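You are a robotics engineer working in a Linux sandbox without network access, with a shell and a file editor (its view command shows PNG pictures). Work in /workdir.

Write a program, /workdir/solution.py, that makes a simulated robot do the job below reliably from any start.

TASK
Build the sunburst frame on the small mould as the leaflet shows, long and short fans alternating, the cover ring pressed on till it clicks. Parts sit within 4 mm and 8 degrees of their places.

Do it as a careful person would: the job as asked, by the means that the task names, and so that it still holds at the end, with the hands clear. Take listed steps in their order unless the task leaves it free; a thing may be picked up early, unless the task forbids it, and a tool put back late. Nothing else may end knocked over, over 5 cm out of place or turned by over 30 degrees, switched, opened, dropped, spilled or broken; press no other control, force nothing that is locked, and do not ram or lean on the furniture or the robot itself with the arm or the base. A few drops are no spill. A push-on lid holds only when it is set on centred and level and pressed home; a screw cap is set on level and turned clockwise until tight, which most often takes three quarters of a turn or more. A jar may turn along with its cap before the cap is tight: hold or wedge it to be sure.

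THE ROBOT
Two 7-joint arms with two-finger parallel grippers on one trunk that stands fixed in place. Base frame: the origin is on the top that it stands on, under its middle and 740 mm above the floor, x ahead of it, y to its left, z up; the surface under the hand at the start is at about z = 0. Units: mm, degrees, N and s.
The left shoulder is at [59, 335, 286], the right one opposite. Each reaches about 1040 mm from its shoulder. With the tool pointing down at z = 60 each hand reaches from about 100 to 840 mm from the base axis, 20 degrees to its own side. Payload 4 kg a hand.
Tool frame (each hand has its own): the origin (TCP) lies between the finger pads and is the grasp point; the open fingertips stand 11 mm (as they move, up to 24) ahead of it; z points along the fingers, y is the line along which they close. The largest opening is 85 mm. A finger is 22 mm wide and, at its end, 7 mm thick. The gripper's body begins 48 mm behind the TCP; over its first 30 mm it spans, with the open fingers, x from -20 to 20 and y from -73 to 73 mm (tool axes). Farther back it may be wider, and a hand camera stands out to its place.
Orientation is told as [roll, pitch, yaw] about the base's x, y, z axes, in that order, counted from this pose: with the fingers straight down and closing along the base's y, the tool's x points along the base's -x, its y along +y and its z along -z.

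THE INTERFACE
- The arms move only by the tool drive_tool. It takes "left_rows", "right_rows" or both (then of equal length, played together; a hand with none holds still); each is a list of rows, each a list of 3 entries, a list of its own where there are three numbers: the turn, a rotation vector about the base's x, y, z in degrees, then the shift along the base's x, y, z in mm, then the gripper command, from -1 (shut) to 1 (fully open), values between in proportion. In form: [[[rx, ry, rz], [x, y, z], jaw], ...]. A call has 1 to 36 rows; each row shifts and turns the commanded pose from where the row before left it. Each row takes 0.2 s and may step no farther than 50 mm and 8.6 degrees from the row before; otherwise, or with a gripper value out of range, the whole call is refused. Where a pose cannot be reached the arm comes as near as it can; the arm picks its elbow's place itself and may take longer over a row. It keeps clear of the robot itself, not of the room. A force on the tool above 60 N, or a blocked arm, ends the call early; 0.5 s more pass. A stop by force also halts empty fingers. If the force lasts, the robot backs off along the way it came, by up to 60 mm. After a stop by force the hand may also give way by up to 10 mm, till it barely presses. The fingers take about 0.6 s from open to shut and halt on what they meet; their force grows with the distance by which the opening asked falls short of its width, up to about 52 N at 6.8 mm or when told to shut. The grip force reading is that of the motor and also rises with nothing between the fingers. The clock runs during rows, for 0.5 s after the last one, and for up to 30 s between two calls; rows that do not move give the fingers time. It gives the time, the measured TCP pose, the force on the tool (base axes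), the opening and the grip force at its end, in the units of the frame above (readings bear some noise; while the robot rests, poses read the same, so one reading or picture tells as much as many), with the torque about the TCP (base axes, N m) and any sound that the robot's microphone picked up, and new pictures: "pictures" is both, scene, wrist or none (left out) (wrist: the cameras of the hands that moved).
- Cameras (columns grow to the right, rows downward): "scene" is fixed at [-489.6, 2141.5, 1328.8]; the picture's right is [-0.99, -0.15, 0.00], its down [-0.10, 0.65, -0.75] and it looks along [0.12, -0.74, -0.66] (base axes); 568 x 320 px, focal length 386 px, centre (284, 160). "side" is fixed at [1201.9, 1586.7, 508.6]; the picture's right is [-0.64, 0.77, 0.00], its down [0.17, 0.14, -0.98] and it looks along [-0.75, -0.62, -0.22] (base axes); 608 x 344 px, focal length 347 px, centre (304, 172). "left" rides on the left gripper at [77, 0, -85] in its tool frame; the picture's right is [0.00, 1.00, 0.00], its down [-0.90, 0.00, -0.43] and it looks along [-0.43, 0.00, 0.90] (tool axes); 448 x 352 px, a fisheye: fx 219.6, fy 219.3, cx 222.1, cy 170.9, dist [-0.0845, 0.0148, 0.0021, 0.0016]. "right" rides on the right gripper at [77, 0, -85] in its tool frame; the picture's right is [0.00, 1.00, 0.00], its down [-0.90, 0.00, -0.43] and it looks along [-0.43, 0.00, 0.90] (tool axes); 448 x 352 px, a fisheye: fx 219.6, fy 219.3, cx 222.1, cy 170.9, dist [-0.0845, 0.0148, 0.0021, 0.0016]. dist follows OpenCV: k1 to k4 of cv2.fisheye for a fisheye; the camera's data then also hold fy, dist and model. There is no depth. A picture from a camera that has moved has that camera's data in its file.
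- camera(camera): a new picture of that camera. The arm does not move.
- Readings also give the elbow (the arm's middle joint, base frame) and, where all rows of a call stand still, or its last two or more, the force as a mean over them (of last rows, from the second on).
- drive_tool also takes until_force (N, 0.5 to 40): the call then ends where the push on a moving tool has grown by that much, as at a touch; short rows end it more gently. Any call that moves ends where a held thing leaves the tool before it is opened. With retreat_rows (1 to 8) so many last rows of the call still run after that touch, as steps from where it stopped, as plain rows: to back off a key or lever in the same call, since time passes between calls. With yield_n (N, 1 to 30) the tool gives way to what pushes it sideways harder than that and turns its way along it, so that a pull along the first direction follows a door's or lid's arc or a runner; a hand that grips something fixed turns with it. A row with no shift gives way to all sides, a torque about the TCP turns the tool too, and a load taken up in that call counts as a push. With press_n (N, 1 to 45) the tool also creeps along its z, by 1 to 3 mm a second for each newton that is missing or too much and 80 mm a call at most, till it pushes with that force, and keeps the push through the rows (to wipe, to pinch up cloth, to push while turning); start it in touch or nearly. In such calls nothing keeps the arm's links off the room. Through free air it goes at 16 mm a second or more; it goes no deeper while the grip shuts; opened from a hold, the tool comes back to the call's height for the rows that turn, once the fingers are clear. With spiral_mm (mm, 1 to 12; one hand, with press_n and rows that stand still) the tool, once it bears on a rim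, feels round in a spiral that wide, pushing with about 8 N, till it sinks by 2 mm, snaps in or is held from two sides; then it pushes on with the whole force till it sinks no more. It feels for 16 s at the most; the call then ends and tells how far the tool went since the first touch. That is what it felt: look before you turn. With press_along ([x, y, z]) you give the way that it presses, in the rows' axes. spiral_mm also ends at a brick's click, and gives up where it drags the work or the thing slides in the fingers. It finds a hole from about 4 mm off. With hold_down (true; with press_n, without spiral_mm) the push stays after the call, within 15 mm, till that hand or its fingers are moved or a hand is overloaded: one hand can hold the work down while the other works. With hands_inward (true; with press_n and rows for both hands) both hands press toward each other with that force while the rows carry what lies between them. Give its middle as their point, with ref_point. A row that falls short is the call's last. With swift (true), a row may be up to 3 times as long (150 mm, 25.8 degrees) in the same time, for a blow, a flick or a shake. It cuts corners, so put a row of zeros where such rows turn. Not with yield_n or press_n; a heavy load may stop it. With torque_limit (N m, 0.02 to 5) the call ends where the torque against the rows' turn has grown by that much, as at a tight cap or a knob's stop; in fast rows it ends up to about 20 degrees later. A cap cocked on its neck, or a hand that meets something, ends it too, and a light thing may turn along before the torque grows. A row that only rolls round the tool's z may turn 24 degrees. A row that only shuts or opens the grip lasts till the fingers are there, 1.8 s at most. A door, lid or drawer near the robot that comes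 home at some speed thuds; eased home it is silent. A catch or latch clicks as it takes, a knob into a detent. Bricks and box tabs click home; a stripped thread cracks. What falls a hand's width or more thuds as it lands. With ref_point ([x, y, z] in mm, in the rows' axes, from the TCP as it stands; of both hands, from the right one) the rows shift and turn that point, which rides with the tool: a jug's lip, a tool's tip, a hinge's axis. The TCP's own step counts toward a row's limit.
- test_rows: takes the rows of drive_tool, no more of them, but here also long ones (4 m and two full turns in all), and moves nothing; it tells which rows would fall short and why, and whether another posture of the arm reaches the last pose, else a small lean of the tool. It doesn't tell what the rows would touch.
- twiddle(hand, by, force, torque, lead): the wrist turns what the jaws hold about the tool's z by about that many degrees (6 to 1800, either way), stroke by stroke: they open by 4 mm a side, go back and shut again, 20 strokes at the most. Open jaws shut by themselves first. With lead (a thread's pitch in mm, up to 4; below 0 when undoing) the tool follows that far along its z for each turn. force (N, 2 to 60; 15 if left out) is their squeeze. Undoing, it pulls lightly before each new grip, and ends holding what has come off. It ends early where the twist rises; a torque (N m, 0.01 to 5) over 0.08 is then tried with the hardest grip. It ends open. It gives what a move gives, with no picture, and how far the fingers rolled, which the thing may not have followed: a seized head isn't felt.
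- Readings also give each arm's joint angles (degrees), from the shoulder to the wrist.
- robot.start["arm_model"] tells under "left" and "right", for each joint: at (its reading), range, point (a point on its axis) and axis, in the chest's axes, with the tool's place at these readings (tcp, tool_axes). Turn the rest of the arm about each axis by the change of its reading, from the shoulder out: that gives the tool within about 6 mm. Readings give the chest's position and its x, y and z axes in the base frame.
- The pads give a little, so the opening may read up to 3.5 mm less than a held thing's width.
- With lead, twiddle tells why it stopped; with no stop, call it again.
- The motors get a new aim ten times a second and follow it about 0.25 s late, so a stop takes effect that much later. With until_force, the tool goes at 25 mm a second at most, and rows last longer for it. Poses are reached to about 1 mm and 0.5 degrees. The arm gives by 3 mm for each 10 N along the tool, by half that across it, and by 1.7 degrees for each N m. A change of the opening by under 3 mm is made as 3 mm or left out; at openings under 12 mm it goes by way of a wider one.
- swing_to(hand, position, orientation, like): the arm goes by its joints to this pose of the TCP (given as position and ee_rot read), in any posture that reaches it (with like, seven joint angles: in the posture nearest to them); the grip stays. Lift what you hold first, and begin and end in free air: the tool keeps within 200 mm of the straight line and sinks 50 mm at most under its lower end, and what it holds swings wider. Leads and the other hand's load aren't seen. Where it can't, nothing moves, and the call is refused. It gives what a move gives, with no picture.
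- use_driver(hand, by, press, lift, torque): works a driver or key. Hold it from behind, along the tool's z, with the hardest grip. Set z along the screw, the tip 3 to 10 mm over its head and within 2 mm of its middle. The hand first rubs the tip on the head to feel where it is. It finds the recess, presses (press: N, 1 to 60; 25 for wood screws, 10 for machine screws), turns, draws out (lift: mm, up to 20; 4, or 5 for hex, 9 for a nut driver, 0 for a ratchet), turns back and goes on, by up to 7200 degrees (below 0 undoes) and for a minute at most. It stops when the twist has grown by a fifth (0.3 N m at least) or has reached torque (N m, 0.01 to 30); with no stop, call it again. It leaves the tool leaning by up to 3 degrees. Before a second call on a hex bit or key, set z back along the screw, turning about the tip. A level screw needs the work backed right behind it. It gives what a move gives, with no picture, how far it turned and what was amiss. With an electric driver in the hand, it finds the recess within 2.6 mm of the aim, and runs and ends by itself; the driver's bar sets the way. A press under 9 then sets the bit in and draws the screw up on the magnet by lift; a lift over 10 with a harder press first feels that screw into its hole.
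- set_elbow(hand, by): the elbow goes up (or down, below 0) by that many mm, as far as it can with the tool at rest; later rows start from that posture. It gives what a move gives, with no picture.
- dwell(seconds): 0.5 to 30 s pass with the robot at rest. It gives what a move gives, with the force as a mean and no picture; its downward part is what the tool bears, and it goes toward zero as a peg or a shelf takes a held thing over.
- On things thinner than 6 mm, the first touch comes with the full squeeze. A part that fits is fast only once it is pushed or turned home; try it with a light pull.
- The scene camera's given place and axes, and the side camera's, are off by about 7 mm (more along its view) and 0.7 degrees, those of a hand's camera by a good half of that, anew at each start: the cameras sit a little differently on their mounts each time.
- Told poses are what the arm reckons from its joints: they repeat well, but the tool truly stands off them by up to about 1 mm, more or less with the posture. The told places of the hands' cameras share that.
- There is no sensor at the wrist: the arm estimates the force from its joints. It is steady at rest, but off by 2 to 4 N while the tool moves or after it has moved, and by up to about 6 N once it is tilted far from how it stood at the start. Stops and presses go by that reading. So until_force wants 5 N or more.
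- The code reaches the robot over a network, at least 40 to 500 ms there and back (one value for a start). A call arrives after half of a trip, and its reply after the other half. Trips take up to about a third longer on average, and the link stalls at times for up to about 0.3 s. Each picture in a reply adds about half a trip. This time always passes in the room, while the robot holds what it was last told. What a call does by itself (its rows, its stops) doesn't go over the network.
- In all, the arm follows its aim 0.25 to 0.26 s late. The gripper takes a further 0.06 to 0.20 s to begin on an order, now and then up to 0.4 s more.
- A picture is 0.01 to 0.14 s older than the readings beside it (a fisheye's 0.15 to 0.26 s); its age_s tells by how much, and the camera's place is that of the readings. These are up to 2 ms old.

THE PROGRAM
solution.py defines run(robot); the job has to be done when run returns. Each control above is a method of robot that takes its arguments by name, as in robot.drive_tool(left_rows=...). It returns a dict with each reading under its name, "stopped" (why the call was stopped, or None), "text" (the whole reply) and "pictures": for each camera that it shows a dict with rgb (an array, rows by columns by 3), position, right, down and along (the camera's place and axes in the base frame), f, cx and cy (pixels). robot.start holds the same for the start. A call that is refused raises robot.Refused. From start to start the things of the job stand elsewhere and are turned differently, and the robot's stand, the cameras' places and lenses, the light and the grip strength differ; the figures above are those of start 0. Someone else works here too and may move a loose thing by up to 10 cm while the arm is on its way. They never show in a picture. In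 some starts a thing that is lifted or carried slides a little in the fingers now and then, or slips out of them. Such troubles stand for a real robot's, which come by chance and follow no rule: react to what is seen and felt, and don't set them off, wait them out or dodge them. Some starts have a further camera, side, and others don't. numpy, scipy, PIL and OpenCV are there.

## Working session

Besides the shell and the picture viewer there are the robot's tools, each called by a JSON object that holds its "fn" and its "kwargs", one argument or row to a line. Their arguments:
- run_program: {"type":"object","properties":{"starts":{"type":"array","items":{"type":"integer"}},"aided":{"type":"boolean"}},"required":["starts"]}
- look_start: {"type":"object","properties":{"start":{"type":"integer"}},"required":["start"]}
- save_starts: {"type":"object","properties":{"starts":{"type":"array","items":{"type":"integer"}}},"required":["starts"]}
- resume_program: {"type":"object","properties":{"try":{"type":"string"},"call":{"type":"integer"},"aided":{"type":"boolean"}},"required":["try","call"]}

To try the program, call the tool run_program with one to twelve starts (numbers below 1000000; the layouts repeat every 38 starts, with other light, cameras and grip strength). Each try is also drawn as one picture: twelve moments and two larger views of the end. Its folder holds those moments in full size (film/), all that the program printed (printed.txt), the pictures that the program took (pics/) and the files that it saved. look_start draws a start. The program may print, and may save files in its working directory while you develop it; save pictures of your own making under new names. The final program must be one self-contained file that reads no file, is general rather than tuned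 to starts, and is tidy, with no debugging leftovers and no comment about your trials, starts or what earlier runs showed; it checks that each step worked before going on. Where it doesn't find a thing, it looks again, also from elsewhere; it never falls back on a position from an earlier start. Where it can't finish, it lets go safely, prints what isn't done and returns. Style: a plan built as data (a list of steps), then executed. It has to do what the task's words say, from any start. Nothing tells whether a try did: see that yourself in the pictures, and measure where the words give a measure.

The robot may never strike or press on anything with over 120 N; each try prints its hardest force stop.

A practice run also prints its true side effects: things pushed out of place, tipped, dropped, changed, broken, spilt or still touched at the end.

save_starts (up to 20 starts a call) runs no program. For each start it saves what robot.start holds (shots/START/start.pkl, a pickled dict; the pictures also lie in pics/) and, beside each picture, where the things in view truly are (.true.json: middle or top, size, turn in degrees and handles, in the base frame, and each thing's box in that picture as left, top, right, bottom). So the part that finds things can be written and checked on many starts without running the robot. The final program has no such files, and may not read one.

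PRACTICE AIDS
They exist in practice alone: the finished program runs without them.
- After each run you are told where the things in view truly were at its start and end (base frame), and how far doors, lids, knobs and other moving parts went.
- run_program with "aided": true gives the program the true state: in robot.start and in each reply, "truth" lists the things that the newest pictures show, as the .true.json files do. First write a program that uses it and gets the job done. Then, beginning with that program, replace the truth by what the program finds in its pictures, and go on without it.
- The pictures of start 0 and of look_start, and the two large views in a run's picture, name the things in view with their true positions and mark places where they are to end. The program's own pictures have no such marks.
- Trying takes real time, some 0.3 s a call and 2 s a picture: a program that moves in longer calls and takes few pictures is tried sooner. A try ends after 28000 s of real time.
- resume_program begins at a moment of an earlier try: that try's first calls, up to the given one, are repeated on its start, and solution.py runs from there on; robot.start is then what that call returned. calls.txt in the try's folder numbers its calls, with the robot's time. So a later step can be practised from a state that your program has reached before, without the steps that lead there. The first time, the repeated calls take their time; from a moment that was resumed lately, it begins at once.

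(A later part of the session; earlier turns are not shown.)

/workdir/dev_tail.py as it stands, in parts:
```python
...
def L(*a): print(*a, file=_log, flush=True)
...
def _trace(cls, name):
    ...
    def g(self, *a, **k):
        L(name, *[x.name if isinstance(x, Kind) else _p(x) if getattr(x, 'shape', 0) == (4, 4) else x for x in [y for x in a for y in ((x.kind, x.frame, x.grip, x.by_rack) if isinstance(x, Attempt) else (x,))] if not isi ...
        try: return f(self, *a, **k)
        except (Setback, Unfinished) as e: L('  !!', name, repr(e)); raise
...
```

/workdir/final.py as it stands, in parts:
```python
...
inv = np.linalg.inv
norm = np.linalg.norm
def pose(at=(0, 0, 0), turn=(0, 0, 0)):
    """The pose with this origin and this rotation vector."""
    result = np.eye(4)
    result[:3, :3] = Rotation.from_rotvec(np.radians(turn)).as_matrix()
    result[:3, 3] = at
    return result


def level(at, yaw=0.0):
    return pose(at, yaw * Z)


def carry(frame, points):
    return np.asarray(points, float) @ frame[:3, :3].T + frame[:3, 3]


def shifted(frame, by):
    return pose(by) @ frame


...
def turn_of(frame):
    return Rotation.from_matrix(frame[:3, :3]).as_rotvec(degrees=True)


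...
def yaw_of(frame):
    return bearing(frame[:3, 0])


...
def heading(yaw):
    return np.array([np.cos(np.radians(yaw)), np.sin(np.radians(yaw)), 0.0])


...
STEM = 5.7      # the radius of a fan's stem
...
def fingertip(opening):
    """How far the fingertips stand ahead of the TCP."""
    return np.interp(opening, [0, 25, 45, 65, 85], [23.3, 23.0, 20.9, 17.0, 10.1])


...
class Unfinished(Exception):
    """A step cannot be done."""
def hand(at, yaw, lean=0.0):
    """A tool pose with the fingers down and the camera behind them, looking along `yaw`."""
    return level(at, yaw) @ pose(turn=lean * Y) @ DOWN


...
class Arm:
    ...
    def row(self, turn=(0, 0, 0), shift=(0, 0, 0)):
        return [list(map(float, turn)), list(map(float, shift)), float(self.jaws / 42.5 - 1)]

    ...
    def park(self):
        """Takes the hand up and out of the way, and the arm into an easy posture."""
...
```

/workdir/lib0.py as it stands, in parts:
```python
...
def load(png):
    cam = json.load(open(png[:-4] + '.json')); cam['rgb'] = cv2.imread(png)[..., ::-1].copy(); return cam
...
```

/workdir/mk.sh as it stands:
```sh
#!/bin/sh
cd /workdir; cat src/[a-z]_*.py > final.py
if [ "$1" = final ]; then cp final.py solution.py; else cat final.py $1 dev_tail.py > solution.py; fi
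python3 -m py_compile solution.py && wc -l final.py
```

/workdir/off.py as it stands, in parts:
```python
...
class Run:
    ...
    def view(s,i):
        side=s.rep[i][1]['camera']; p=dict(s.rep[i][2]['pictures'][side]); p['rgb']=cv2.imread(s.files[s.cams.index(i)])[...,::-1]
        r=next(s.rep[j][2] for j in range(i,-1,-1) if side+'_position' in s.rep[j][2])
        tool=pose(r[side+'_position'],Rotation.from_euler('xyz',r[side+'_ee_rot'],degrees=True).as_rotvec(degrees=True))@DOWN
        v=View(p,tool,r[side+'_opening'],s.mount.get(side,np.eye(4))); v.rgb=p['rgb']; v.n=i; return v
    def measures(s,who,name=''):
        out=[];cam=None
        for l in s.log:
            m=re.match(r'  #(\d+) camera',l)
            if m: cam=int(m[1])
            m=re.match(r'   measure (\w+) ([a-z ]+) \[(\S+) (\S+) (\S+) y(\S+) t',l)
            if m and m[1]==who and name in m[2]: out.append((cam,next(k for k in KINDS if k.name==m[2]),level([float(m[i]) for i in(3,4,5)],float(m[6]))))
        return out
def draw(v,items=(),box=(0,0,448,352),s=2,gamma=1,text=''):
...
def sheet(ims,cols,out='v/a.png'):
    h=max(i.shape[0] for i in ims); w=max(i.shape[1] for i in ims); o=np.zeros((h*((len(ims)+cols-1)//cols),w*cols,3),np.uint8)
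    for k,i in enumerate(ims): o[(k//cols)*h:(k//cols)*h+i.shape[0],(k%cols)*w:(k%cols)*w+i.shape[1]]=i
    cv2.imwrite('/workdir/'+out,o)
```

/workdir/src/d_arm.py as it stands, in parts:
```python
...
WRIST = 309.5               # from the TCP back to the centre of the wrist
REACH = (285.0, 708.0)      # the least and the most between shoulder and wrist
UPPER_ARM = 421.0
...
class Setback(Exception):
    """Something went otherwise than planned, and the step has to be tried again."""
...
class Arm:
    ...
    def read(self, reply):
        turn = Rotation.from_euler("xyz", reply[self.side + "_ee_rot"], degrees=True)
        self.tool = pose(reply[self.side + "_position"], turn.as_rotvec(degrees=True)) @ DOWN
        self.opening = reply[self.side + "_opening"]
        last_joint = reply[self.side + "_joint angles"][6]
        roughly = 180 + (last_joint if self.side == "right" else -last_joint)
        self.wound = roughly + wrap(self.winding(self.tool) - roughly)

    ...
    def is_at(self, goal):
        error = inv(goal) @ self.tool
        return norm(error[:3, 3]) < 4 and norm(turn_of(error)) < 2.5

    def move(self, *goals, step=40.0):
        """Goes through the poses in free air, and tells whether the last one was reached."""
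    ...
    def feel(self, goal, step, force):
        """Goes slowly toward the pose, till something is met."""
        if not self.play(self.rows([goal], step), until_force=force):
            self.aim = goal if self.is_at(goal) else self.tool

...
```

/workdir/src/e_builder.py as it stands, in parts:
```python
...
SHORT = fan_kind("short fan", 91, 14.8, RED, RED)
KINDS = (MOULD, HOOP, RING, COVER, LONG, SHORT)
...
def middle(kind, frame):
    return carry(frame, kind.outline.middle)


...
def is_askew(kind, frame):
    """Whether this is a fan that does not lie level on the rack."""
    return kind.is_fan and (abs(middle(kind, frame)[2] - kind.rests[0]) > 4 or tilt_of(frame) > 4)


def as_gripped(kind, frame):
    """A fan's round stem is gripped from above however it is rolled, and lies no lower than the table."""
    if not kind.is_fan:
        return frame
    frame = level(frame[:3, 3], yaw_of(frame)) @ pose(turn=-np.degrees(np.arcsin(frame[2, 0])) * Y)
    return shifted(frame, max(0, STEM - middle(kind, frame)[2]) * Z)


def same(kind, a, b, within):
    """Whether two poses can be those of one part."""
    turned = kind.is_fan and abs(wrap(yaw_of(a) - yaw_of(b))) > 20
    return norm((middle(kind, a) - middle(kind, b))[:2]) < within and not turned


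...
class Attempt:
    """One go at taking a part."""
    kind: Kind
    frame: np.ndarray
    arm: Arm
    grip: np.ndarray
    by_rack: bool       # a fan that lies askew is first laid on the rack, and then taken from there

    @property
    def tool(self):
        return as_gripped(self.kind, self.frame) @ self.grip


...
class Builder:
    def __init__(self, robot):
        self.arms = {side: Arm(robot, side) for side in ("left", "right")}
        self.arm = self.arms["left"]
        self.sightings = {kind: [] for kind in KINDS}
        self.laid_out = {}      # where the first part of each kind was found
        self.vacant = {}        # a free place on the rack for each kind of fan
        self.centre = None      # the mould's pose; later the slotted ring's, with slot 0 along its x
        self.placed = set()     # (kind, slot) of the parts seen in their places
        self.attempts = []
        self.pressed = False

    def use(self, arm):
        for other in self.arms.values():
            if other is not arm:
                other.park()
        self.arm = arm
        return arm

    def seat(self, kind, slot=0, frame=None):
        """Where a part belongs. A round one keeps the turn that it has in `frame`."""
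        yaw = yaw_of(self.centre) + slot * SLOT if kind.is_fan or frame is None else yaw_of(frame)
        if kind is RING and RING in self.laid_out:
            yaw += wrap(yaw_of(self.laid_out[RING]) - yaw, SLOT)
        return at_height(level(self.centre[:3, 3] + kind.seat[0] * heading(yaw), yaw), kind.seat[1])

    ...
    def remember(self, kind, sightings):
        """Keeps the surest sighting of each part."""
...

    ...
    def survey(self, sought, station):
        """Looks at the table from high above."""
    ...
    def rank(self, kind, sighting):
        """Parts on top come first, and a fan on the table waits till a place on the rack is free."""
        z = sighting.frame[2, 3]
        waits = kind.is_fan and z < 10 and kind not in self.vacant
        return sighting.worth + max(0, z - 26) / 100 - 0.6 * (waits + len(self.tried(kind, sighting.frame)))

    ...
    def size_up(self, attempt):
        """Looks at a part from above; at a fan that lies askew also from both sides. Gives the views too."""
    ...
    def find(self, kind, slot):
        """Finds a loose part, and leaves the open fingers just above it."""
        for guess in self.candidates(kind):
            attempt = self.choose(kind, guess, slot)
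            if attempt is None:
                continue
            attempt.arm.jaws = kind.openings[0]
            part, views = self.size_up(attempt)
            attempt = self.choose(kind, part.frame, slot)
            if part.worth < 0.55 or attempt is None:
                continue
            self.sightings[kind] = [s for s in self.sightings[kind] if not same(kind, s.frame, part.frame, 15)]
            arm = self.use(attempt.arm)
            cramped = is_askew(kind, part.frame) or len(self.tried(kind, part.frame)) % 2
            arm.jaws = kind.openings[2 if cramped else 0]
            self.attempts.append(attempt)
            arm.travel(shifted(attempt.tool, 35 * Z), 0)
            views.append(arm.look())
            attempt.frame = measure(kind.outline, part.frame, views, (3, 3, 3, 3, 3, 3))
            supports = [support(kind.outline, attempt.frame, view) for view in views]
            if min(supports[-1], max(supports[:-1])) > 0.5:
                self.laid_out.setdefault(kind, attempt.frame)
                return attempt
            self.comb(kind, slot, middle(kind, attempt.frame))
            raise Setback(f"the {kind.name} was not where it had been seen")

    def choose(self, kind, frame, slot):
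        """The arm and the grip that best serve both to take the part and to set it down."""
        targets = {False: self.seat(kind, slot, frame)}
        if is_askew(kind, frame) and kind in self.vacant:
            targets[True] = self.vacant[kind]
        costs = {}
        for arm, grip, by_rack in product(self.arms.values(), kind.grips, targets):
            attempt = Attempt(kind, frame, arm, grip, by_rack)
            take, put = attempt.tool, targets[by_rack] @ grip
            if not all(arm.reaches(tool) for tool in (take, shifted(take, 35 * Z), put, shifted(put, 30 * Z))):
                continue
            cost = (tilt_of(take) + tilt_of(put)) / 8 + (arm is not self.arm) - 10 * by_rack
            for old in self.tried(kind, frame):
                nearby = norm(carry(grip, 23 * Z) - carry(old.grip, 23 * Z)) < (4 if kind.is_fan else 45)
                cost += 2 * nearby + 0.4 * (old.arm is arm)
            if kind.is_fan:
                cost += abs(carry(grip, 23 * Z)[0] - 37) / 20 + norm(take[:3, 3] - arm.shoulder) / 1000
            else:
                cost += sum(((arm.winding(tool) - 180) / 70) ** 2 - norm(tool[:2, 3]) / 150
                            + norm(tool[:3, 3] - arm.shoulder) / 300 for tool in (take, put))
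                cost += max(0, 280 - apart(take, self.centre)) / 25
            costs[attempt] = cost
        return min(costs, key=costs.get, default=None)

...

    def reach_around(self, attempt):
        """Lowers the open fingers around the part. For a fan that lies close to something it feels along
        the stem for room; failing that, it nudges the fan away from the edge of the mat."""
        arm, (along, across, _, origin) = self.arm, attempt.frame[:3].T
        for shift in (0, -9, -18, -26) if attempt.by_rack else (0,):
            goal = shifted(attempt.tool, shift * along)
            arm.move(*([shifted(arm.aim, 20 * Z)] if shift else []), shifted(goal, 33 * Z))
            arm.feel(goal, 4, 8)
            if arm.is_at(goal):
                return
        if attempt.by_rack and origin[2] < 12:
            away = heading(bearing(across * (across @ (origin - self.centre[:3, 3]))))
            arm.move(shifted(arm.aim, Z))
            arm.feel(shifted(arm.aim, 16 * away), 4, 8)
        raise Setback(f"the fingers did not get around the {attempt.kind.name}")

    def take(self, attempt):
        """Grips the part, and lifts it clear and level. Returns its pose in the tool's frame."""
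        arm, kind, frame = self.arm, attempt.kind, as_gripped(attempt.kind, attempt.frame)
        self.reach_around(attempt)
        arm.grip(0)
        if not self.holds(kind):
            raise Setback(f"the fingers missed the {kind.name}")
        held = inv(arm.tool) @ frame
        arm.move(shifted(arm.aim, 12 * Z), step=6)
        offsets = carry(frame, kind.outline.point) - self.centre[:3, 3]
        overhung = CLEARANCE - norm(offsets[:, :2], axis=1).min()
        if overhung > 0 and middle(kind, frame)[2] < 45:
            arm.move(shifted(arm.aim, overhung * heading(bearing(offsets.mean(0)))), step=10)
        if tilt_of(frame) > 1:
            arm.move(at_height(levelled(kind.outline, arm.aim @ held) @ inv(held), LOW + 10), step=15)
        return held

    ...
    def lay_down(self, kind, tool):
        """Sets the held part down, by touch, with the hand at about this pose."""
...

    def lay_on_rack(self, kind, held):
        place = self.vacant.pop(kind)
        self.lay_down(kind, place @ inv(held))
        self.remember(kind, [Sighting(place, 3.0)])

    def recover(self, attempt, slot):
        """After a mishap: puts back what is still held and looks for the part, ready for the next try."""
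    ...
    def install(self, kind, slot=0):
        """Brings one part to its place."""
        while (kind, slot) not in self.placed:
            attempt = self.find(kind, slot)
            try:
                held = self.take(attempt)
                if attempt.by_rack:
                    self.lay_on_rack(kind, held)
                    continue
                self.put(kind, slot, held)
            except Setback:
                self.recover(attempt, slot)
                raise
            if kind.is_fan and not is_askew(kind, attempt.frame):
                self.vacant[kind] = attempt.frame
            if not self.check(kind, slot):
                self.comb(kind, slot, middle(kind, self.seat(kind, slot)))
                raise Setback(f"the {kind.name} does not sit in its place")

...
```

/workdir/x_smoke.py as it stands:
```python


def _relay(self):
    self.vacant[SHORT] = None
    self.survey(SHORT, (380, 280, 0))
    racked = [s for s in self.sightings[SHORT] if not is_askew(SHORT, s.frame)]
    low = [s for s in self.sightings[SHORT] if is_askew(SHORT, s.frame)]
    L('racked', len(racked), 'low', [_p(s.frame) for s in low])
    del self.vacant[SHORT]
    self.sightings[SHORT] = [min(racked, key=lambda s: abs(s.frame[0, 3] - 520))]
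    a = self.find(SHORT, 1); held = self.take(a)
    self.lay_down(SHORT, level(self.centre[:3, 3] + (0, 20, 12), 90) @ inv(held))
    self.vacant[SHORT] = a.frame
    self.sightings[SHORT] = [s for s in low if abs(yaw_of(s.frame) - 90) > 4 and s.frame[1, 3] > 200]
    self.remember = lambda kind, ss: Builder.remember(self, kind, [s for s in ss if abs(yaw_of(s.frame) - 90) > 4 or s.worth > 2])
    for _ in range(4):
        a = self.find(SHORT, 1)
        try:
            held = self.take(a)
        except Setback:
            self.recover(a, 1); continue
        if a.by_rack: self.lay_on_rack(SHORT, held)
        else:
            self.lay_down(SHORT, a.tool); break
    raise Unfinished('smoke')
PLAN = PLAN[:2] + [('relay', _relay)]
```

```bash
cd /workdir && grep -n "was not where" -B26 runs/014_start33/log.txt | cut -c1-170; cat > t15.py <<'E'
from off import *
r=Run(14,33); ms=r.measures('find','short'); print([(c) for c,_,_ in ms])
c,k,f=ms[1]; i=r.cams.index(c)
sheet([draw(r.view(j),[(k.outline,f)],s=1,gamma=.7) for j in r.cams[i-3:i+1]],2)
E
python3 t15.py
```

```text
81-  #58 camera {'camera': 'left'}
82-   detect short fan 0.92[374.3 248.6 22.2 y89.8 t0.0] 0.92[415.6 248.1 22.7 y89.9 t0.0] 0.77[297.8 262.6 8.2 y99.4 t0.0] 0.42[375.4 302.9 19.8 y-89.7 t0.0] 0.43[375.3 
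83-   measure far short fan [297.8 262.7 8.1 y99.4 t0.0] d [-1.5  1.7 -0.1] [0.  0.  0.4] sup 0.77
84-  #59 t134 l n5 [348.4, 335.8, 132.7] [0.1, -16.1, 98.9] Fz -0.5 op 23.9  
85-  #60 camera {'camera': 'left'}
86-  #61 t136 l n6 [258.9, 300.3, 132.6] [0.0, -16.1, 98.9] Fz -0.3 op 23.9  
87-  #62 camera {'camera': 'left'}
88-   detect short fan 0.80[297.4 265.1 4.7 y99.5 t6.2]
89-  #63 t141 l n8 [346.8, 252.2, 360.3] [0.0, -16.1, 98.9] Fz 0.0 op 23.9  
90-  #64 t144 swing left [385.9, 554.5, 360.0] [0.0, 0.1, -179.8] [-31.9, 11.2, 3.7, 84.1, -0.8, 84.7, 35.4] None
91-  #65 t151 r n32 [291.9, 295.0, 60.0] [0.1, -15.9, 99.8] Fz 0.9 op 19.8  
92-  #66 camera {'camera': 'right'}
93-   measure find short fan [297.3 265.1 4.7 y99.5 t7.1] d [-0.   0.1  0. ] [ 1.  -0.1  0. ] sup 0.80 0.85 0.80 0.25
94-comb short fan 1 [289.73161239 309.96950109   4.91408063]
95-  #67 t154 r n9 [291.7, 294.8, 360.3] [0.0, -15.9, 99.8] Fz 0.1 op 19.8  
96-  #68 t164 swing right [392.7, -554.8, 359.8] [0.0, 0.1, 179.9] [-32.4, 12.0, 2.4, 83.0, -0.6, 84.9, 34.7] None
97-  #69 t167 l n12 [343.5, 361.7, 199.6] [0.0, 0.0, -180.0] Fz 0.4 op 85.1  
98-  #70 camera {'camera': 'left'}
99-  #71 t169 l n6 [334.2, 253.7, 200.0] [0.0, 0.1, -180.0] Fz 0.4 op 85.1  
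100-  #72 camera {'camera': 'left'}
101-  #73 t171 l n5 [343.0, 296.9, 200.2] [0.0, 0.1, -180.0] Fz 0.3 op 85.1  
102-  #74 camera {'camera': 'left'}
103-   measure sits short fan [496.3 -53.2 68.0 y22.5 t0.0] d [0. 0. 0.] [ 0.  0. -0.] sup 0.00 0.00 0.00
104-  !! not seated short fan 1
105-note_strays short fan [289.73161239 309.96950109   4.91408063]
106-   detect short fan 0.91[416.5 249.6 19.9 y89.8 t0.0] 0.90[374.0 249.7 19.4 y89.7 t0.0] 0.89[297.2 265.2 5.2 y99.3 t7.6] 0.44[373.1 302.1 19.7 y-83.5 t17.9] 0.42[419.
107:  ** setback the short fan was not where it had been seen
108:  !! find Setback('the short fan was not where it had been seen')
[48, 66, 110]
```

View /workdir/v/a.png

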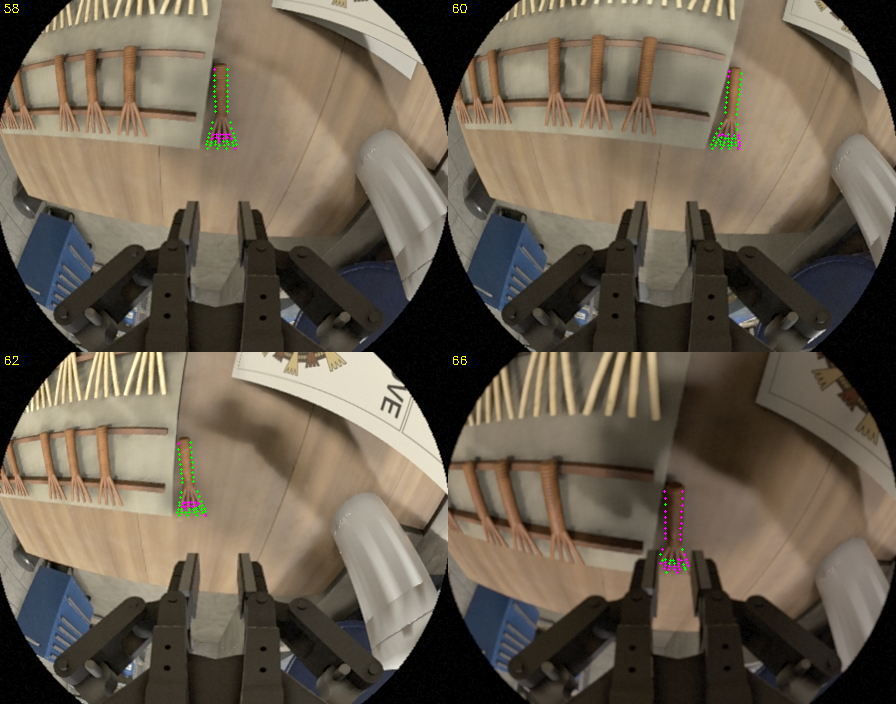

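```bash
cd /workdir && python3 - <<'E'
import pickle
s=pickle.load(open('shots/0/start.pkl','rb'))
print(s['arm_model']['left']['range'])
E
cat > x_probe.py <<'E'


def _probe(self):
    for a in self.arms.values(): a.park()
    arm = self.arms['left']; R = arm.robot.r
    for z in (25, 60, 130):
      for b in (-40, -10, 30):
        out = []
        for yaw in (0, 90, 180, -90):
            last = None
            for r in (300, 280, 260, 240, 220, 200):
                mid = hand(arm.shoulder * [1, 1, 0] + 360 * heading(b) + 200 * Z, yaw)
                rows = [arm.row(turn_of(q @ inv(p)), q[:3, 3] - p[:3, 3]) for p, q in ((arm.aim, mid), (mid, hand(arm.shoulder * [1, 1, 0] + r * heading(b) + z * Z, yaw)))]
                t = R.test_rows(left_rows=rows)['text']
                if 'short' in t and 'no row' not in t.lower(): last = (r, t[:170].replace('\n', ' ')); break
            out.append((yaw, last))
        L(z, b, out)
    L(t)
    raise Unfinished('probe')
PLAN = [('probe', _probe)]
E
./mk.sh x_probe.py
```

```text
[[-175.0, 175.0], [-126.0, 126.0], [-175.0, 175.0], [2.0, 145.0], [-175.0, 175.0], [-117.0, 117.0], [-175.0, 175.0]]
1109 final.py
```

{"fn": "run_program", "kwargs": {
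  "starts": [33]
}}

```text
start 33: the program ran to its end; ended at 36 s after 199 calls; force stops 0; side effects: none; picture: runs/015_start33/film.png
truly, at the start (base frame, mm): outer hoop middle [428.0, -392.0, 15.0], turned 90.0 degrees; slotted ring middle [428.0, -392.0, 18.0], turned 90.0 degrees; long ray fan middle [627.0, 166.0, 22.0], turned 90.0 degrees; long ray fan middle [585.0, 166.0, 22.0], turned 90.0 degrees; long ray fan middle [543.0, 166.0, 22.0], turned 90.0 degrees; long ray fan middle [501.0, 166.0, 22.0], turned 90.0 degrees; long ray fan middle [459.0, 166.0, 22.0], turned 90.0 degrees; long ray fan middle [417.0, 166.0, 22.0], turned 90.0 degrees; long ray fan middle [375.0, 166.0, 22.0], turned 90.0 degrees; long ray fan middle [333.0, 166.0, 22.0], turned 90.0 degrees; short ray fan middle [627.0, 296.0, 22.0], turned 90.0 degrees; short ray fan middle [585.0, 296.0, 22.0], turned 90.0 degrees; short ray fan middle [543.0, 296.0, 22.0], turned 90.0 degrees; short ray fan middle [501.0, 296.0, 22.0], turned 90.0 degrees; short ray fan middle [459.0, 296.0, 22.0], turned 90.0 degrees; short ray fan middle [417.0, 296.0, 22.0], turned 90.0 degrees
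truly, at the end (base frame, mm): outer hoop middle [428.0, -392.0, 15.0], turned 90.0 degrees; slotted ring middle [428.0, -392.0, 18.0], turned 90.0 degrees; long ray fan middle [627.0, 166.0, 22.0], turned 90.0 degrees; long ray fan middle [585.0, 166.0, 22.0], turned 90.0 degrees; long ray fan middle [543.0, 166.0, 22.0], turned 90.0 degrees; long ray fan middle [501.0, 166.0, 22.0], turned 90.0 degrees; long ray fan middle [459.0, 166.0, 22.0], turned 90.0 degrees; long ray fan middle [417.0, 166.0, 22.0], turned 90.0 degrees; long ray fan middle [375.0, 166.0, 22.0], turned 90.0 degrees; long ray fan middle [333.0, 166.0, 22.0], turned 90.0 degrees; short ray fan middle [627.0, 296.0, 22.0], turned 90.0 degrees; short ray fan middle [585.0, 296.0, 22.0], turned 90.0 degrees; short ray fan middle [543.0, 296.0, 22.0], turned 90.0 degrees; short ray fan middle [501.0, 296.0, 22.0], turned 90.0 degrees; short ray fan middle [459.0, 296.0, 22.0], turned 90.0 degrees; short ray fan middle [417.0, 296.0, 22.0], turned 90.0 degrees
Stopped: probe. Not done: probe
```

```bash
cd /workdir && cut -c1-900 runs/015_start33/log.txt
```

```text
  #1 t1 l n2 [444.1, 314.1, 360.5] [0.0, -0.1, 0.1] Fz -0.5 op 85.1  
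  #2 t7 swing left [386.1, 553.5, 360.4] [0.0, 0.1, -179.9] [-35.2, 11.3, -0.6, 84.0, 0.0, 84.7, 34.5] None
  #3 t8 r n2 [370.7, -57.3, 360.1] [0.1, 0.0, 0.0] Fz -1.9 op 85.1  
  #4 t14 swing right [393.2, -554.3, 359.6] [0.0, 0.1, -180.0] [-32.8, 12.0, 1.8, 83.1, -0.5, 84.8, 34.6] None
25 -40 [(0, (240, 'left hand would fall short: row 2 (row 2: joint 4 at its end (1 is at the shoulder); short by 18.0 mm and 0.0 degrees; another posture of the arm reaches the last pose)')), (90, (220, 'left hand would fall short: row 2 (row 2: joint 4 at its end (1 is at the shoulder); short by 21.0 mm and 0.0 degrees; no clear posture reaches the last pose from here; i')), (180, (220, 'left hand would fall short: row 2 (row 2: joint 4 at its end (1 is at the shoulder); short by 25.0 mm and 0.0 degrees; no clear posture reaches the last pose from here; i')), (-90, (220, 'left hand would fall short: row 2 (row 2: joint 4, 7 at its end (1 is at the shoulder); short by 24.0 mm and 0.0 degrees; no clear posture reaches the last pose from here'))]
25 -10 [(0, (240, 'left hand would fall short: row 2 (row 2: joint 4 at its end (1 is at the shoulder); short by 7.0 mm and 0.0 degrees; another posture of the arm reaches the last pose)')), (90, (220, 'left hand would fall short: row 2 (row 2: joint 4 at its end (1 is at the shoulder); short by 26.0 mm and 0.0 degrees; no clear posture reaches the last pose from here; i')), (180, (220, 'left hand would fall short: row 2 (row 2: joint 4 at its end (1 is at the shoulder); short by 13.0 mm and 0.0 degrees; no clear posture reaches the last pose from here; i')), (-90, (240, 'left hand would fall short: row 2 (row 2: joint 4 at its end (1 is at the shoulder); short by 6.0 mm and 0.0 degrees; another posture of the arm reaches the last pose)'))]
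25 30 [(0, (220, 'left hand would fall short: row 2 (row 2: joint 4 at its end (1 is at the shoulder); short by 25.0 mm and 0.0 degrees; no clear posture reaches the last pose from here; i')), (90, (220, 'left hand would fall short: row 2 (row 2: joint 4 at its end (1 is at the shoulder); short by 23.0 mm and 0.0 degrees; no clear posture reaches the last pose from here; i')), (180, (220, 'left hand would fall short: row 2 (row 2: joint 4 at its end (1 is at the shoulder); short by 23.0 mm and 0.0 degrees; no clear posture reaches the last pose from here; i')), (-90, (220, 'left hand would fall short: row 2 (row 2: joint 4 at its end (1 is at the shoulder); short by 23.0 mm and 0.0 degrees; no clear posture reaches the last pose from here; i'))]
60 -40 [(0, (240, 'left hand would fall short: row 2 (row 2: joint 4 at its end (1 is at the shoulder); short by 5.0 mm and 0.0 degrees; another posture of the arm reaches the last pose)')), (90, (200, 'left hand would fall short: row 2 (row 2: joint 4 at its end (1 is at the shoulder); short by 28.0 mm and 0.0 degrees; no clear posture reaches the last pose from here; i')), (180, (200, 'left hand would fall short: row 2 (row 2: joint 4 at its end (1 is at the shoulder); short by 28.0 mm and 0.0 degrees; no clear posture reaches the last pose from here; i')), (-90, (220, 'left hand would fall short: row 2 (row 2: joint 4 at its end (1 is at the shoulder); short by 11.0 mm and 0.0 degrees; no clear posture reaches the last pose from here; i'))]
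60 -10 [(0, (220, 'left hand would fall short: row 2 (row 2: joint 4, 7 at its end (1 is at the shoulder); short by 14.0 mm and 0.0 degrees; no clear posture reaches the last pose from here')), (90, (200, 'left hand would fall short: row 2 (row 2: joint 4 at its end (1 is at the shoulder); short by 28.0 mm and 0.0 degrees; no clear posture reaches the last pose from here; i')), (180, (200, 'left hand would fall short: row 2 (row 2: joint 4 at its end (1 is at the shoulder); short by 28.0 mm and 0.0 degrees; no clear posture reaches the last pose from here; i')), (-90, (220, 'left hand would fall short: row 2 (row 2: joint 4 at its end (1 is at the shoulder); short by 11.0 mm and 0.0 degrees; no clear posture reaches the last pose from here; i'))]
60 30 [(0, (220, 'left hand would fall short: row 2 (row 2: joint 4 at its end (1 is at the shoulder); short by 11.0 mm and 0.0 degrees; another posture of the arm reaches the last pose)')), (90, (200, 'left hand would fall short: row 2 (row 2: joint 4 at its end (1 is at the shoulder); short by 27.0 mm and 0.0 degrees; no clear posture reaches the last pose from here; i')), (180, (200, 'left hand would fall short: row 2 (row 2: joint 4 at its end (1 is at the shoulder); short by 27.0 mm and 0.0 degrees; no clear posture reaches the last pose from here; i')), (-90, (200, 'left hand would fall short: row 2 (row 2: joint 4 at its end (1 is at the shoulder); short by 28.0 mm and 0.0 degrees; no clear posture reaches the last pose from here; i'))]
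130 -40 [(0, (200, 'left hand would fall short: row 2 (row 2: joint 4 at its end (1 is at the shoulder); short by 5.0 mm and 0.0 degrees; another posture of the arm reaches the last pose)')), (90, None), (180, None), (-90, None)]
130 -10 [(0, None), (90, None), (180, None), (-90, None)]
130 30 [(0, None), (90, None), (180, None), (-90, None)]
every row is in reach
real 1798586258.459005 41.437764167785645
```

```bash
cd /workdir && python3 - <<'E'
def sub(path, old, new):
    s=open(path).read(); assert s.count(old)==1, (path, old, s.count(old))
    open(path,'w').write(s.replace(old,new))
E_='src/e_builder.py'
sub('src/d_arm.py','REACH = (285.0, 708.0) ','REACH = (265.0, 708.0) ')
sub(E_,'''    """A fan's round stem is gripped from above however it is rolled, and lies no lower than the table."""
    if not kind.is_fan:
        return frame
    frame = level(frame[:3, 3], yaw_of(frame)) @ pose(turn=-np.degrees(np.arcsin(frame[2, 0])) * Y)
    return shifted(frame, max(0, STEM - middle(kind, frame)[2]) * Z)
''','''    """A fan's round stem is gripped from above, however it is rolled."""
    pitch = -np.degrees(np.arcsin(frame[2, 0]))
    return level(frame[:3, 3], yaw_of(frame)) @ pose(turn=pitch * Y) if kind.is_fan else frame
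''')
sub(E_,'''    by_rack: bool       # a fan that lies askew is first laid on the rack, and then taken from there

    @property
    def tool(self):
        return as_gripped(self.kind, self.frame) @ self.grip
''','''    rack: int = None    # a fan that lies askew is first laid on this free place, and then taken from there

    @property
    def tool(self):
        """The hand's pose on the part, with the fingertips clear of the table."""
        tool = as_gripped(self.kind, self.frame) @ self.grip
        lowest = carry(tool, [(x, 0, fingertip(12)) for x in (-11, 11)])[:, 2].min()
        return shifted(tool, max(0, 2 - lowest) * Z)
''')
sub(E_,'''        self.vacant = {}        # a free place on the rack for each kind of fan
''','''        self.vacant = {kind: [] for kind in KINDS}      # the free places on the rack
''')
sub(E_,"z < 10 and kind not in self.vacant","z < 10 and not self.vacant[kind]")
sub(E_,'''            attempt.arm.jaws = kind.openings[0]
            part, views = self.size_up(attempt)
            attempt = self.choose(kind, part.frame, slot)
            if part.worth < 0.55 or attempt is None:
                continue
            self.sightings[kind] = [s for s in self.sightings[kind] if not same(kind, s.frame, part.frame, 15)]
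            arm = self.use(attempt.arm)
            cramped''','''            arm = attempt.arm
            arm.jaws = kind.openings[0]
            part, views = self.size_up(attempt)
            attempt = self.choose(kind, part.frame, slot)
            if part.worth < 0.55 or attempt is None:
                continue
            self.sightings[kind] = [s for s in self.sightings[kind] if not same(kind, s.frame, part.frame, 15)]
            if attempt.arm is not arm:
                self.remember(kind, [part])
                continue
            cramped''')
sub(E_,'''        targets = {False: self.seat(kind, slot, frame)}
        if is_askew(kind, frame) and kind in self.vacant:
            targets[True] = self.vacant[kind]
        costs = {}
        for arm, grip, by_rack in product(self.arms.values(), kind.grips, targets):
            attempt = Attempt(kind, frame, arm, grip, by_rack)
            take, put = attempt.tool, targets[by_rack] @ grip
''','''        targets, costs = {None: self.seat(kind, slot, frame)}, {}
        if is_askew(kind, frame):
            targets.update(enumerate(self.vacant[kind]))
        for arm, grip, rack in product(self.arms.values(), kind.grips, targets):
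            attempt = Attempt(kind, frame, arm, grip, rack)
            take, put = attempt.tool, targets[rack] @ grip
''')
sub(E_,"(arm is not self.arm) - 10 * by_rack","(arm is not self.arm) + 10 * (rack is None)")
sub(E_,'''cost += abs(carry(grip, 23 * Z)[0] - 37) / 20 + norm(take[:3, 3] - arm.shoulder) / 1000
''','''cost += abs(carry(grip, 23 * Z)[0] - 37) / 20
                cost += sum(abs(norm(tool[:3, 3] - arm.shoulder) - 520) for tool in (take, put)) / 1000
''')
s=open(E_).read()
i,j=s.index('    def reach_around(self, attempt):'),s.index('        arm.grip(0)\n')
s=s[:i]+'''    def reach_around(self, attempt):
        """Lowers the open fingers around the part. Where a fan lies close to something, they feel along
        its stem for room, and at last push it away from the edge of the mat. Returns the part's pose."""
        arm, frame = self.arm, as_gripped(attempt.kind, attempt.frame)
        along, across, _, origin = frame[:3].T
        for shift in (0,) if attempt.rack is None else (0, -9, -18, -26):
            goal = shifted(attempt.tool, shift * along)
            arm.move(*([shifted(arm.aim, 20 * Z)] if shift else []), shifted(goal, 33 * Z))
            arm.feel(goal, 4, 8)
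            if arm.is_at(goal):
                return frame
        if attempt.kind.is_fan and origin[2] < 12:
            push = 14 * across * np.sign(across @ (origin - self.centre[:3, 3]))
            arm.feel(shifted(arm.tool, push), 4, 10)
            arm.feel(shifted(goal, push), 3, 8)
            if arm.is_at(shifted(goal, push)):
                return shifted(frame, push)
        raise Setback(f"the fingers did not get around the {attempt.kind.name}")

    def take(self, attempt):
        """Grips the part, and lifts it clear and level. Returns its pose in the tool's frame."""
        arm, kind, frame = self.arm, attempt.kind, self.reach_around(attempt)
'''+s[j:]
open(E_,'w').write(s)
sub(E_,'''    def lay_on_rack(self, kind, held):
        place = self.vacant.pop(kind)
''','''    def lay_on_rack(self, kind, rack, held):
        place = self.vacant[kind].pop(rack)
''')
sub(E_,'''                if attempt.by_rack:
                    self.lay_on_rack(kind, held)
''','''                if attempt.rack is not None:
                    self.lay_on_rack(kind, attempt.rack, held)
''')
sub(E_,"self.vacant[kind] = attempt.frame","self.vacant[kind].append(attempt.frame)")
sub('dev_tail.py','x.by_rack','x.rack')
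open('x_smoke.py','w').write('''

def _relay(self):
    if not self.vacant[SHORT]:
        self.survey(SHORT, (380, 280, 0))
        racked = [s for s in self.sightings[SHORT] if abs(yaw_of(s.frame) - 90) < 3 and s.worth > .4]
        low = [s for s in self.sightings[SHORT] if abs(yaw_of(s.frame) - 90) > 4 and s.frame[1, 3] > 200]
        self.sightings[SHORT] = [min(racked, key=lambda s: abs(s.frame[0, 3] - 480))]
        a = self.find(SHORT, 1); held = self.take(a)
        self.lay_down(SHORT, level(self.centre[:3, 3] + (0, 20, 12), 90) @ inv(held))
        self.vacant[SHORT].append(a.frame); self.attempts.clear()
        self.sightings[SHORT] = low
        self.remember = lambda kind, ss: Builder.remember(self, kind, [s for s in ss if abs(yaw_of(s.frame) - 90) > 4 or s.worth > 2])
    for _ in range(4):
        a = self.find(SHORT, 1)
        try:
            held = self.take(a)
        except Setback:
            self.recover(a, 1); continue
        if a.rack is not None: self.lay_on_rack(SHORT, a.rack, held)
        else:
            self.lay_down(SHORT, a.tool); break
    raise Unfinished('smoke')
PLAN = PLAN[:2] + [('relay', _relay)]
''')
E
./mk.sh x_smoke.py
```

```text
1115 final.py
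```

{"fn": "run_program", "kwargs": {
  "starts": [48,27,65,33,4]
}}

```text
start 48: the program ran to its end; ended at 213 s after 100 calls; force stops 0; side effects: none; picture: runs/016_start48/film.png
truly, at the start (base frame, mm): outer hoop middle [478.0, -342.0, 15.0], turned 90.0 degrees; slotted ring middle [478.0, -342.0, 18.0], turned 90.0 degrees; long ray fan middle [677.0, 215.0, 22.0], turned 90.0 degrees; long ray fan middle [635.0, 215.0, 22.0], turned 90.0 degrees; long ray fan middle [593.0, 215.0, 22.0], turned 90.0 degrees; long ray fan middle [551.0, 215.0, 22.0], turned 90.0 degrees; long ray fan middle [509.0, 215.0, 22.0], turned 90.0 degrees; long ray fan middle [467.0, 215.0, 22.0], turned 90.0 degrees; long ray fan middle [425.0, 215.0, 22.0], turned 90.0 degrees; long ray fan middle [383.0, 215.0, 22.0], turned 90.0 degrees; short ray fan middle [677.0, 345.0, 22.0], turned 90.0 degrees; short ray fan middle [635.0, 345.0, 22.0], turned 90.0 degrees; short ray fan middle [593.0, 345.0, 22.0], turned 90.0 degrees; short ray fan middle [551.0, 345.0, 22.0], turned 90.0 degrees; short ray fan middle [509.0, 345.0, 22.0], turned 90.0 degrees; short ray fan middle [467.0, 345.0, 22.0], turned 90.0 degrees
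truly, at the end (base frame, mm): outer hoop middle [478.0, -342.0, 15.0], turned 90.0 degrees; slotted ring middle [478.0, -342.0, 18.0], turned 90.0 degrees; long ray fan middle [677.0, 215.0, 22.0], turned 90.0 degrees; long ray fan middle [635.0, 215.0, 22.0], turned 90.0 degrees; long ray fan middle [593.0, 215.0, 22.0], turned 90.0 degrees; long ray fan middle [551.0, 215.0, 22.0], turned 90.0 degrees; long ray fan middle [509.0, 215.0, 22.0], turned 90.0 degrees; long ray fan middle [467.0, 215.0, 22.0], turned 90.0 degrees; long ray fan middle [425.0, 215.0, 22.0], turned 90.0 degrees; long ray fan middle [383.0, 215.0, 22.0], turned 90.0 degrees; short ray fan middle [677.0, 345.0, 22.0], turned 90.0 degrees; short ray fan middle [635.0, 345.0, 22.0], turned 90.0 degrees; short ray fan middle [593.0, 345.0, 22.0], turned 90.0 degrees; short ray fan middle [551.0, 345.0, 22.0], turned 90.0 degrees; short ray fan middle [509.0, 345.0, 22.0], turned 90.0 degrees; short ray fan middle [503.0, 45.0, 64.0], turned 89.0 degrees
Stopped: smoke. Not done: relay

start 27: the program ran to its end; ended at 222 s after 94 calls; force stops 0; side effects: none; picture: runs/016_start27/film.png
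truly, at the start (base frame, mm): outer hoop middle [528.0, -342.0, 15.0], turned 90.0 degrees; slotted ring middle [528.0, -342.0, 18.0], turned 90.0 degrees; long ray fan middle [727.0, 216.0, 22.0], turned 90.0 degrees; long ray fan middle [685.0, 216.0, 22.0], turned 90.0 degrees; long ray fan middle [643.0, 216.0, 22.0], turned 90.0 degrees; long ray fan middle [601.0, 216.0, 22.0], turned 90.0 degrees; long ray fan middle [559.0, 216.0, 22.0], turned 90.0 degrees; long ray fan middle [517.0, 216.0, 22.0], turned 90.0 degrees; long ray fan middle [475.0, 216.0, 22.0], turned 90.0 degrees; long ray fan middle [433.0, 216.0, 22.0], turned 90.0 degrees; short ray fan middle [727.0, 346.0, 22.0], turned 90.0 degrees; short ray fan middle [685.0, 346.0, 22.0], turned 90.0 degrees; short ray fan middle [643.0, 346.0, 22.0], turned 90.0 degrees; short ray fan middle [601.0, 346.0, 22.0], turned 90.0 degrees; short ray fan middle [559.0, 346.0, 22.0], turned 90.0 degrees; short ray fan middle [517.0, 346.0, 22.0], turned 90.0 degrees
truly, at the end (base frame, mm): outer hoop middle [528.0, -342.0, 15.0], turned 90.0 degrees; slotted ring middle [528.0, -342.0, 18.0], turned 90.0 degrees; long ray fan middle [727.0, 216.0, 22.0], turned 90.0 degrees; long ray fan middle [685.0, 216.0, 22.0], turned 90.0 degrees; long ray fan middle [643.0, 216.0, 22.0], turned 90.0 degrees; long ray fan middle [601.0, 216.0, 22.0], turned 90.0 degrees; long ray fan middle [559.0, 216.0, 22.0], turned 90.0 degrees; long ray fan middle [517.0, 216.0, 22.0], turned 90.0 degrees; long ray fan middle [475.0, 216.0, 22.0], turned 90.0 degrees; long ray fan middle [433.0, 216.0, 22.0], turned 90.0 degrees; short ray fan middle [727.0, 346.0, 22.0], turned 90.0 degrees; short ray fan middle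 [685.0, 346.0, 22.0], turned 90.0 degrees; short ray fan middle [643.0, 346.0, 22.0], turned 90.0 degrees; short ray fan middle [601.0, 346.0, 22.0], turned 90.0 degrees; short ray fan middle [559.0, 346.0, 22.0], turned 90.0 degrees; short ray fan middle [517.0, 346.0, 22.0], turned 90.0 degrees
Stopped: smoke. Not done: relay

start 65: the program ran to its end; ended at 194 s after 94 calls; force stops 0; side effects: none; picture: runs/016_start65/film.png
truly, at the start (base frame, mm): outer hoop middle [528.0, -342.0, 15.0], turned 90.0 degrees; slotted ring middle [528.0, -342.0, 18.0], turned 90.0 degrees; long ray fan middle [727.0, 215.0, 22.0], turned 90.0 degrees; long ray fan middle [685.0, 215.0, 22.0], turned 90.0 degrees; long ray fan middle [643.0, 215.0, 22.0], turned 90.0 degrees; long ray fan middle [601.0, 215.0, 22.0], turned 90.0 degrees; long ray fan middle [559.0, 215.0, 22.0], turned 90.0 degrees; long ray fan middle [517.0, 215.0, 22.0], turned 90.0 degrees; long ray fan middle [475.0, 215.0, 22.0], turned 90.0 degrees; long ray fan middle [433.0, 215.0, 22.0], turned 90.0 degrees; short ray fan middle [727.0, 346.0, 22.0], turned 90.0 degrees; short ray fan middle [685.0, 346.0, 22.0], turned 90.0 degrees; short ray fan middle [643.0, 346.0, 22.0], turned 90.0 degrees; short ray fan middle [601.0, 345.0, 22.0], turned 90.0 degrees; short ray fan middle [559.0, 345.0, 22.0], turned 90.0 degrees; short ray fan middle [517.0, 345.0, 22.0], turned 90.0 degrees
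truly, at the end (base frame, mm): outer hoop middle [528.0, -342.0, 15.0], turned 90.0 degrees; slotted ring middle [528.0, -342.0, 18.0], turned 90.0 degrees; long ray fan middle [727.0, 215.0, 22.0], turned 90.0 degrees; long ray fan middle [685.0, 215.0, 22.0], turned 90.0 degrees; long ray fan middle [643.0, 215.0, 22.0], turned 90.0 degrees; long ray fan middle [601.0, 215.0, 22.0], turned 90.0 degrees; long ray fan middle [559.0, 215.0, 22.0], turned 90.0 degrees; long ray fan middle [517.0, 215.0, 22.0], turned 90.0 degrees; long ray fan middle [475.0, 215.0, 22.0], turned 90.0 degrees; long ray fan middle [433.0, 215.0, 22.0], turned 90.0 degrees; short ray fan middle [727.0, 346.0, 22.0], turned 90.0 degrees; short ray fan middle [685.0, 346.0, 22.0], turned 90.0 degrees; short ray fan middle [643.0, 346.0, 22.0], turned 90.0 degrees; short ray fan middle [601.0, 345.0, 22.0], turned 90.0 degrees; short ray fan middle [559.0, 345.0, 22.0], turned 90.0 degrees; short ray fan middle [517.0, 345.0, 22.0], turned 90.0 degrees
Stopped: smoke. Not done: relay

start 33: the program ran to its end; ended at 194 s after 94 calls; force stops 0; side effects: none; picture: runs/016_start33/film.png
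truly, at the start (base frame, mm): outer hoop middle [428.0, -392.0, 15.0], turned 90.0 degrees; slotted ring middle [428.0, -392.0, 18.0], turned 90.0 degrees; long ray fan middle [627.0, 166.0, 22.0], turned 90.0 degrees; long ray fan middle [585.0, 166.0, 22.0], turned 90.0 degrees; long ray fan middle [543.0, 166.0, 22.0], turned 90.0 degrees; long ray fan middle [501.0, 166.0, 22.0], turned 90.0 degrees; long ray fan middle [459.0, 166.0, 22.0], turned 90.0 degrees; long ray fan middle [417.0, 166.0, 22.0], turned 90.0 degrees; long ray fan middle [375.0, 166.0, 22.0], turned 90.0 degrees; long ray fan middle [333.0, 166.0, 22.0], turned 90.0 degrees; short ray fan middle [627.0, 296.0, 22.0], turned 90.0 degrees; short ray fan middle [585.0, 296.0, 22.0], turned 90.0 degrees; short ray fan middle [543.0, 296.0, 22.0], turned 90.0 degrees; short ray fan middle [501.0, 296.0, 22.0], turned 90.0 degrees; short ray fan middle [459.0, 296.0, 22.0], turned 90.0 degrees; short ray fan middle [417.0, 296.0, 22.0], turned 90.0 degrees
truly, at the end (base frame, mm): outer hoop middle [428.0, -392.0, 15.0], turned 90.0 degrees; slotted ring middle [428.0, -392.0, 18.0], turned 90.0 degrees; long ray fan middle [627.0, 166.0, 22.0], turned 90.0 degrees; long ray fan middle [585.0, 166.0, 22.0], turned 90.0 degrees; long ray fan middle [543.0, 166.0, 22.0], turned 90.0 degrees; long ray fan middle [501.0, 166.0, 22.0], turned 90.0 degrees; long ray fan middle [459.0, 166.0, 22.0], turned 90.0 degrees; long ray fan middle [417.0, 166.0, 22.0], turned 90.0 degrees; long ray fan middle [375.0, 166.0, 22.0], turned 90.0 degrees; long ray fan middle [333.0, 166.0, 22.0], turned 90.0 degrees; short ray fan middle [627.0, 296.0, 22.0], turned 90.0 degrees; short ray fan middle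 [585.0, 296.0, 22.0], turned 90.0 degrees; short ray fan middle [543.0, 296.0, 22.0], turned 90.0 degrees; short ray fan middle [455.0, -3.0, 64.0], turned 90.0 degrees; short ray fan middle [459.0, 296.0, 22.0], turned 90.0 degrees; short ray fan middle [417.0, 296.0, 22.0], turned 90.0 degrees
Stopped: smoke. Not done: relay

start 4: the program ran to its end; ended at 364 s after 180 calls; force stops 0; side effects: none; picture: runs/016_start4/film.png
truly, at the start (base frame, mm): outer hoop middle [528.0, -342.0, 15.0], turned 90.0 degrees; slotted ring middle [528.0, -342.0, 18.0], turned 90.0 degrees; long ray fan middle [727.0, 216.0, 22.0], turned 90.0 degrees; long ray fan middle [685.0, 216.0, 22.0], turned 90.0 degrees; long ray fan middle [643.0, 216.0, 22.0], turned 90.0 degrees; long ray fan middle [601.0, 216.0, 22.0], turned 90.0 degrees; long ray fan middle [559.0, 216.0, 22.0], turned 90.0 degrees; long ray fan middle [517.0, 216.0, 22.0], turned 90.0 degrees; long ray fan middle [475.0, 216.0, 22.0], turned 90.0 degrees; long ray fan middle [433.0, 216.0, 22.0], turned 90.0 degrees; short ray fan middle [727.0, 346.0, 22.0], turned 90.0 degrees; short ray fan middle [685.0, 346.0, 22.0], turned 90.0 degrees; short ray fan middle [643.0, 346.0, 22.0], turned 90.0 degrees; short ray fan middle [601.0, 346.0, 22.0], turned 90.0 degrees; short ray fan middle [559.0, 346.0, 22.0], turned 90.0 degrees; short ray fan middle [517.0, 346.0, 22.0], turned 90.0 degrees
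truly, at the end (base frame, mm): outer hoop middle [528.0, -342.0, 15.0], turned 90.0 degrees; slotted ring middle [528.0, -342.0, 18.0], turned 90.0 degrees; long ray fan middle [727.0, 216.0, 22.0], turned 90.0 degrees; long ray fan middle [685.0, 216.0, 22.0], turned 90.0 degrees; long ray fan middle [643.0, 216.0, 22.0], turned 90.0 degrees; long ray fan middle [601.0, 216.0, 22.0], turned 90.0 degrees; long ray fan middle [559.0, 216.0, 22.0], turned 90.0 degrees; long ray fan middle [517.0, 216.0, 22.0], turned 90.0 degrees; long ray fan middle [475.0, 216.0, 22.0], turned 90.0 degrees; long ray fan middle [433.0, 216.0, 22.0], turned 90.0 degrees; short ray fan middle [727.0, 346.0, 22.0], turned 90.0 degrees; short ray fan middle [685.0, 346.0, 22.0], turned 90.0 degrees; short ray fan middle [643.0, 346.0, 22.0], turned 90.0 degrees; short ray fan middle [601.0, 346.0, 22.0], turned 90.0 degrees; short ray fan middle [559.0, 346.0, 22.0], turned 90.0 degrees; short ray fan middle [517.0, 346.0, 22.0], turned 90.0 degrees
Stopped: smoke. Not done: relay
```

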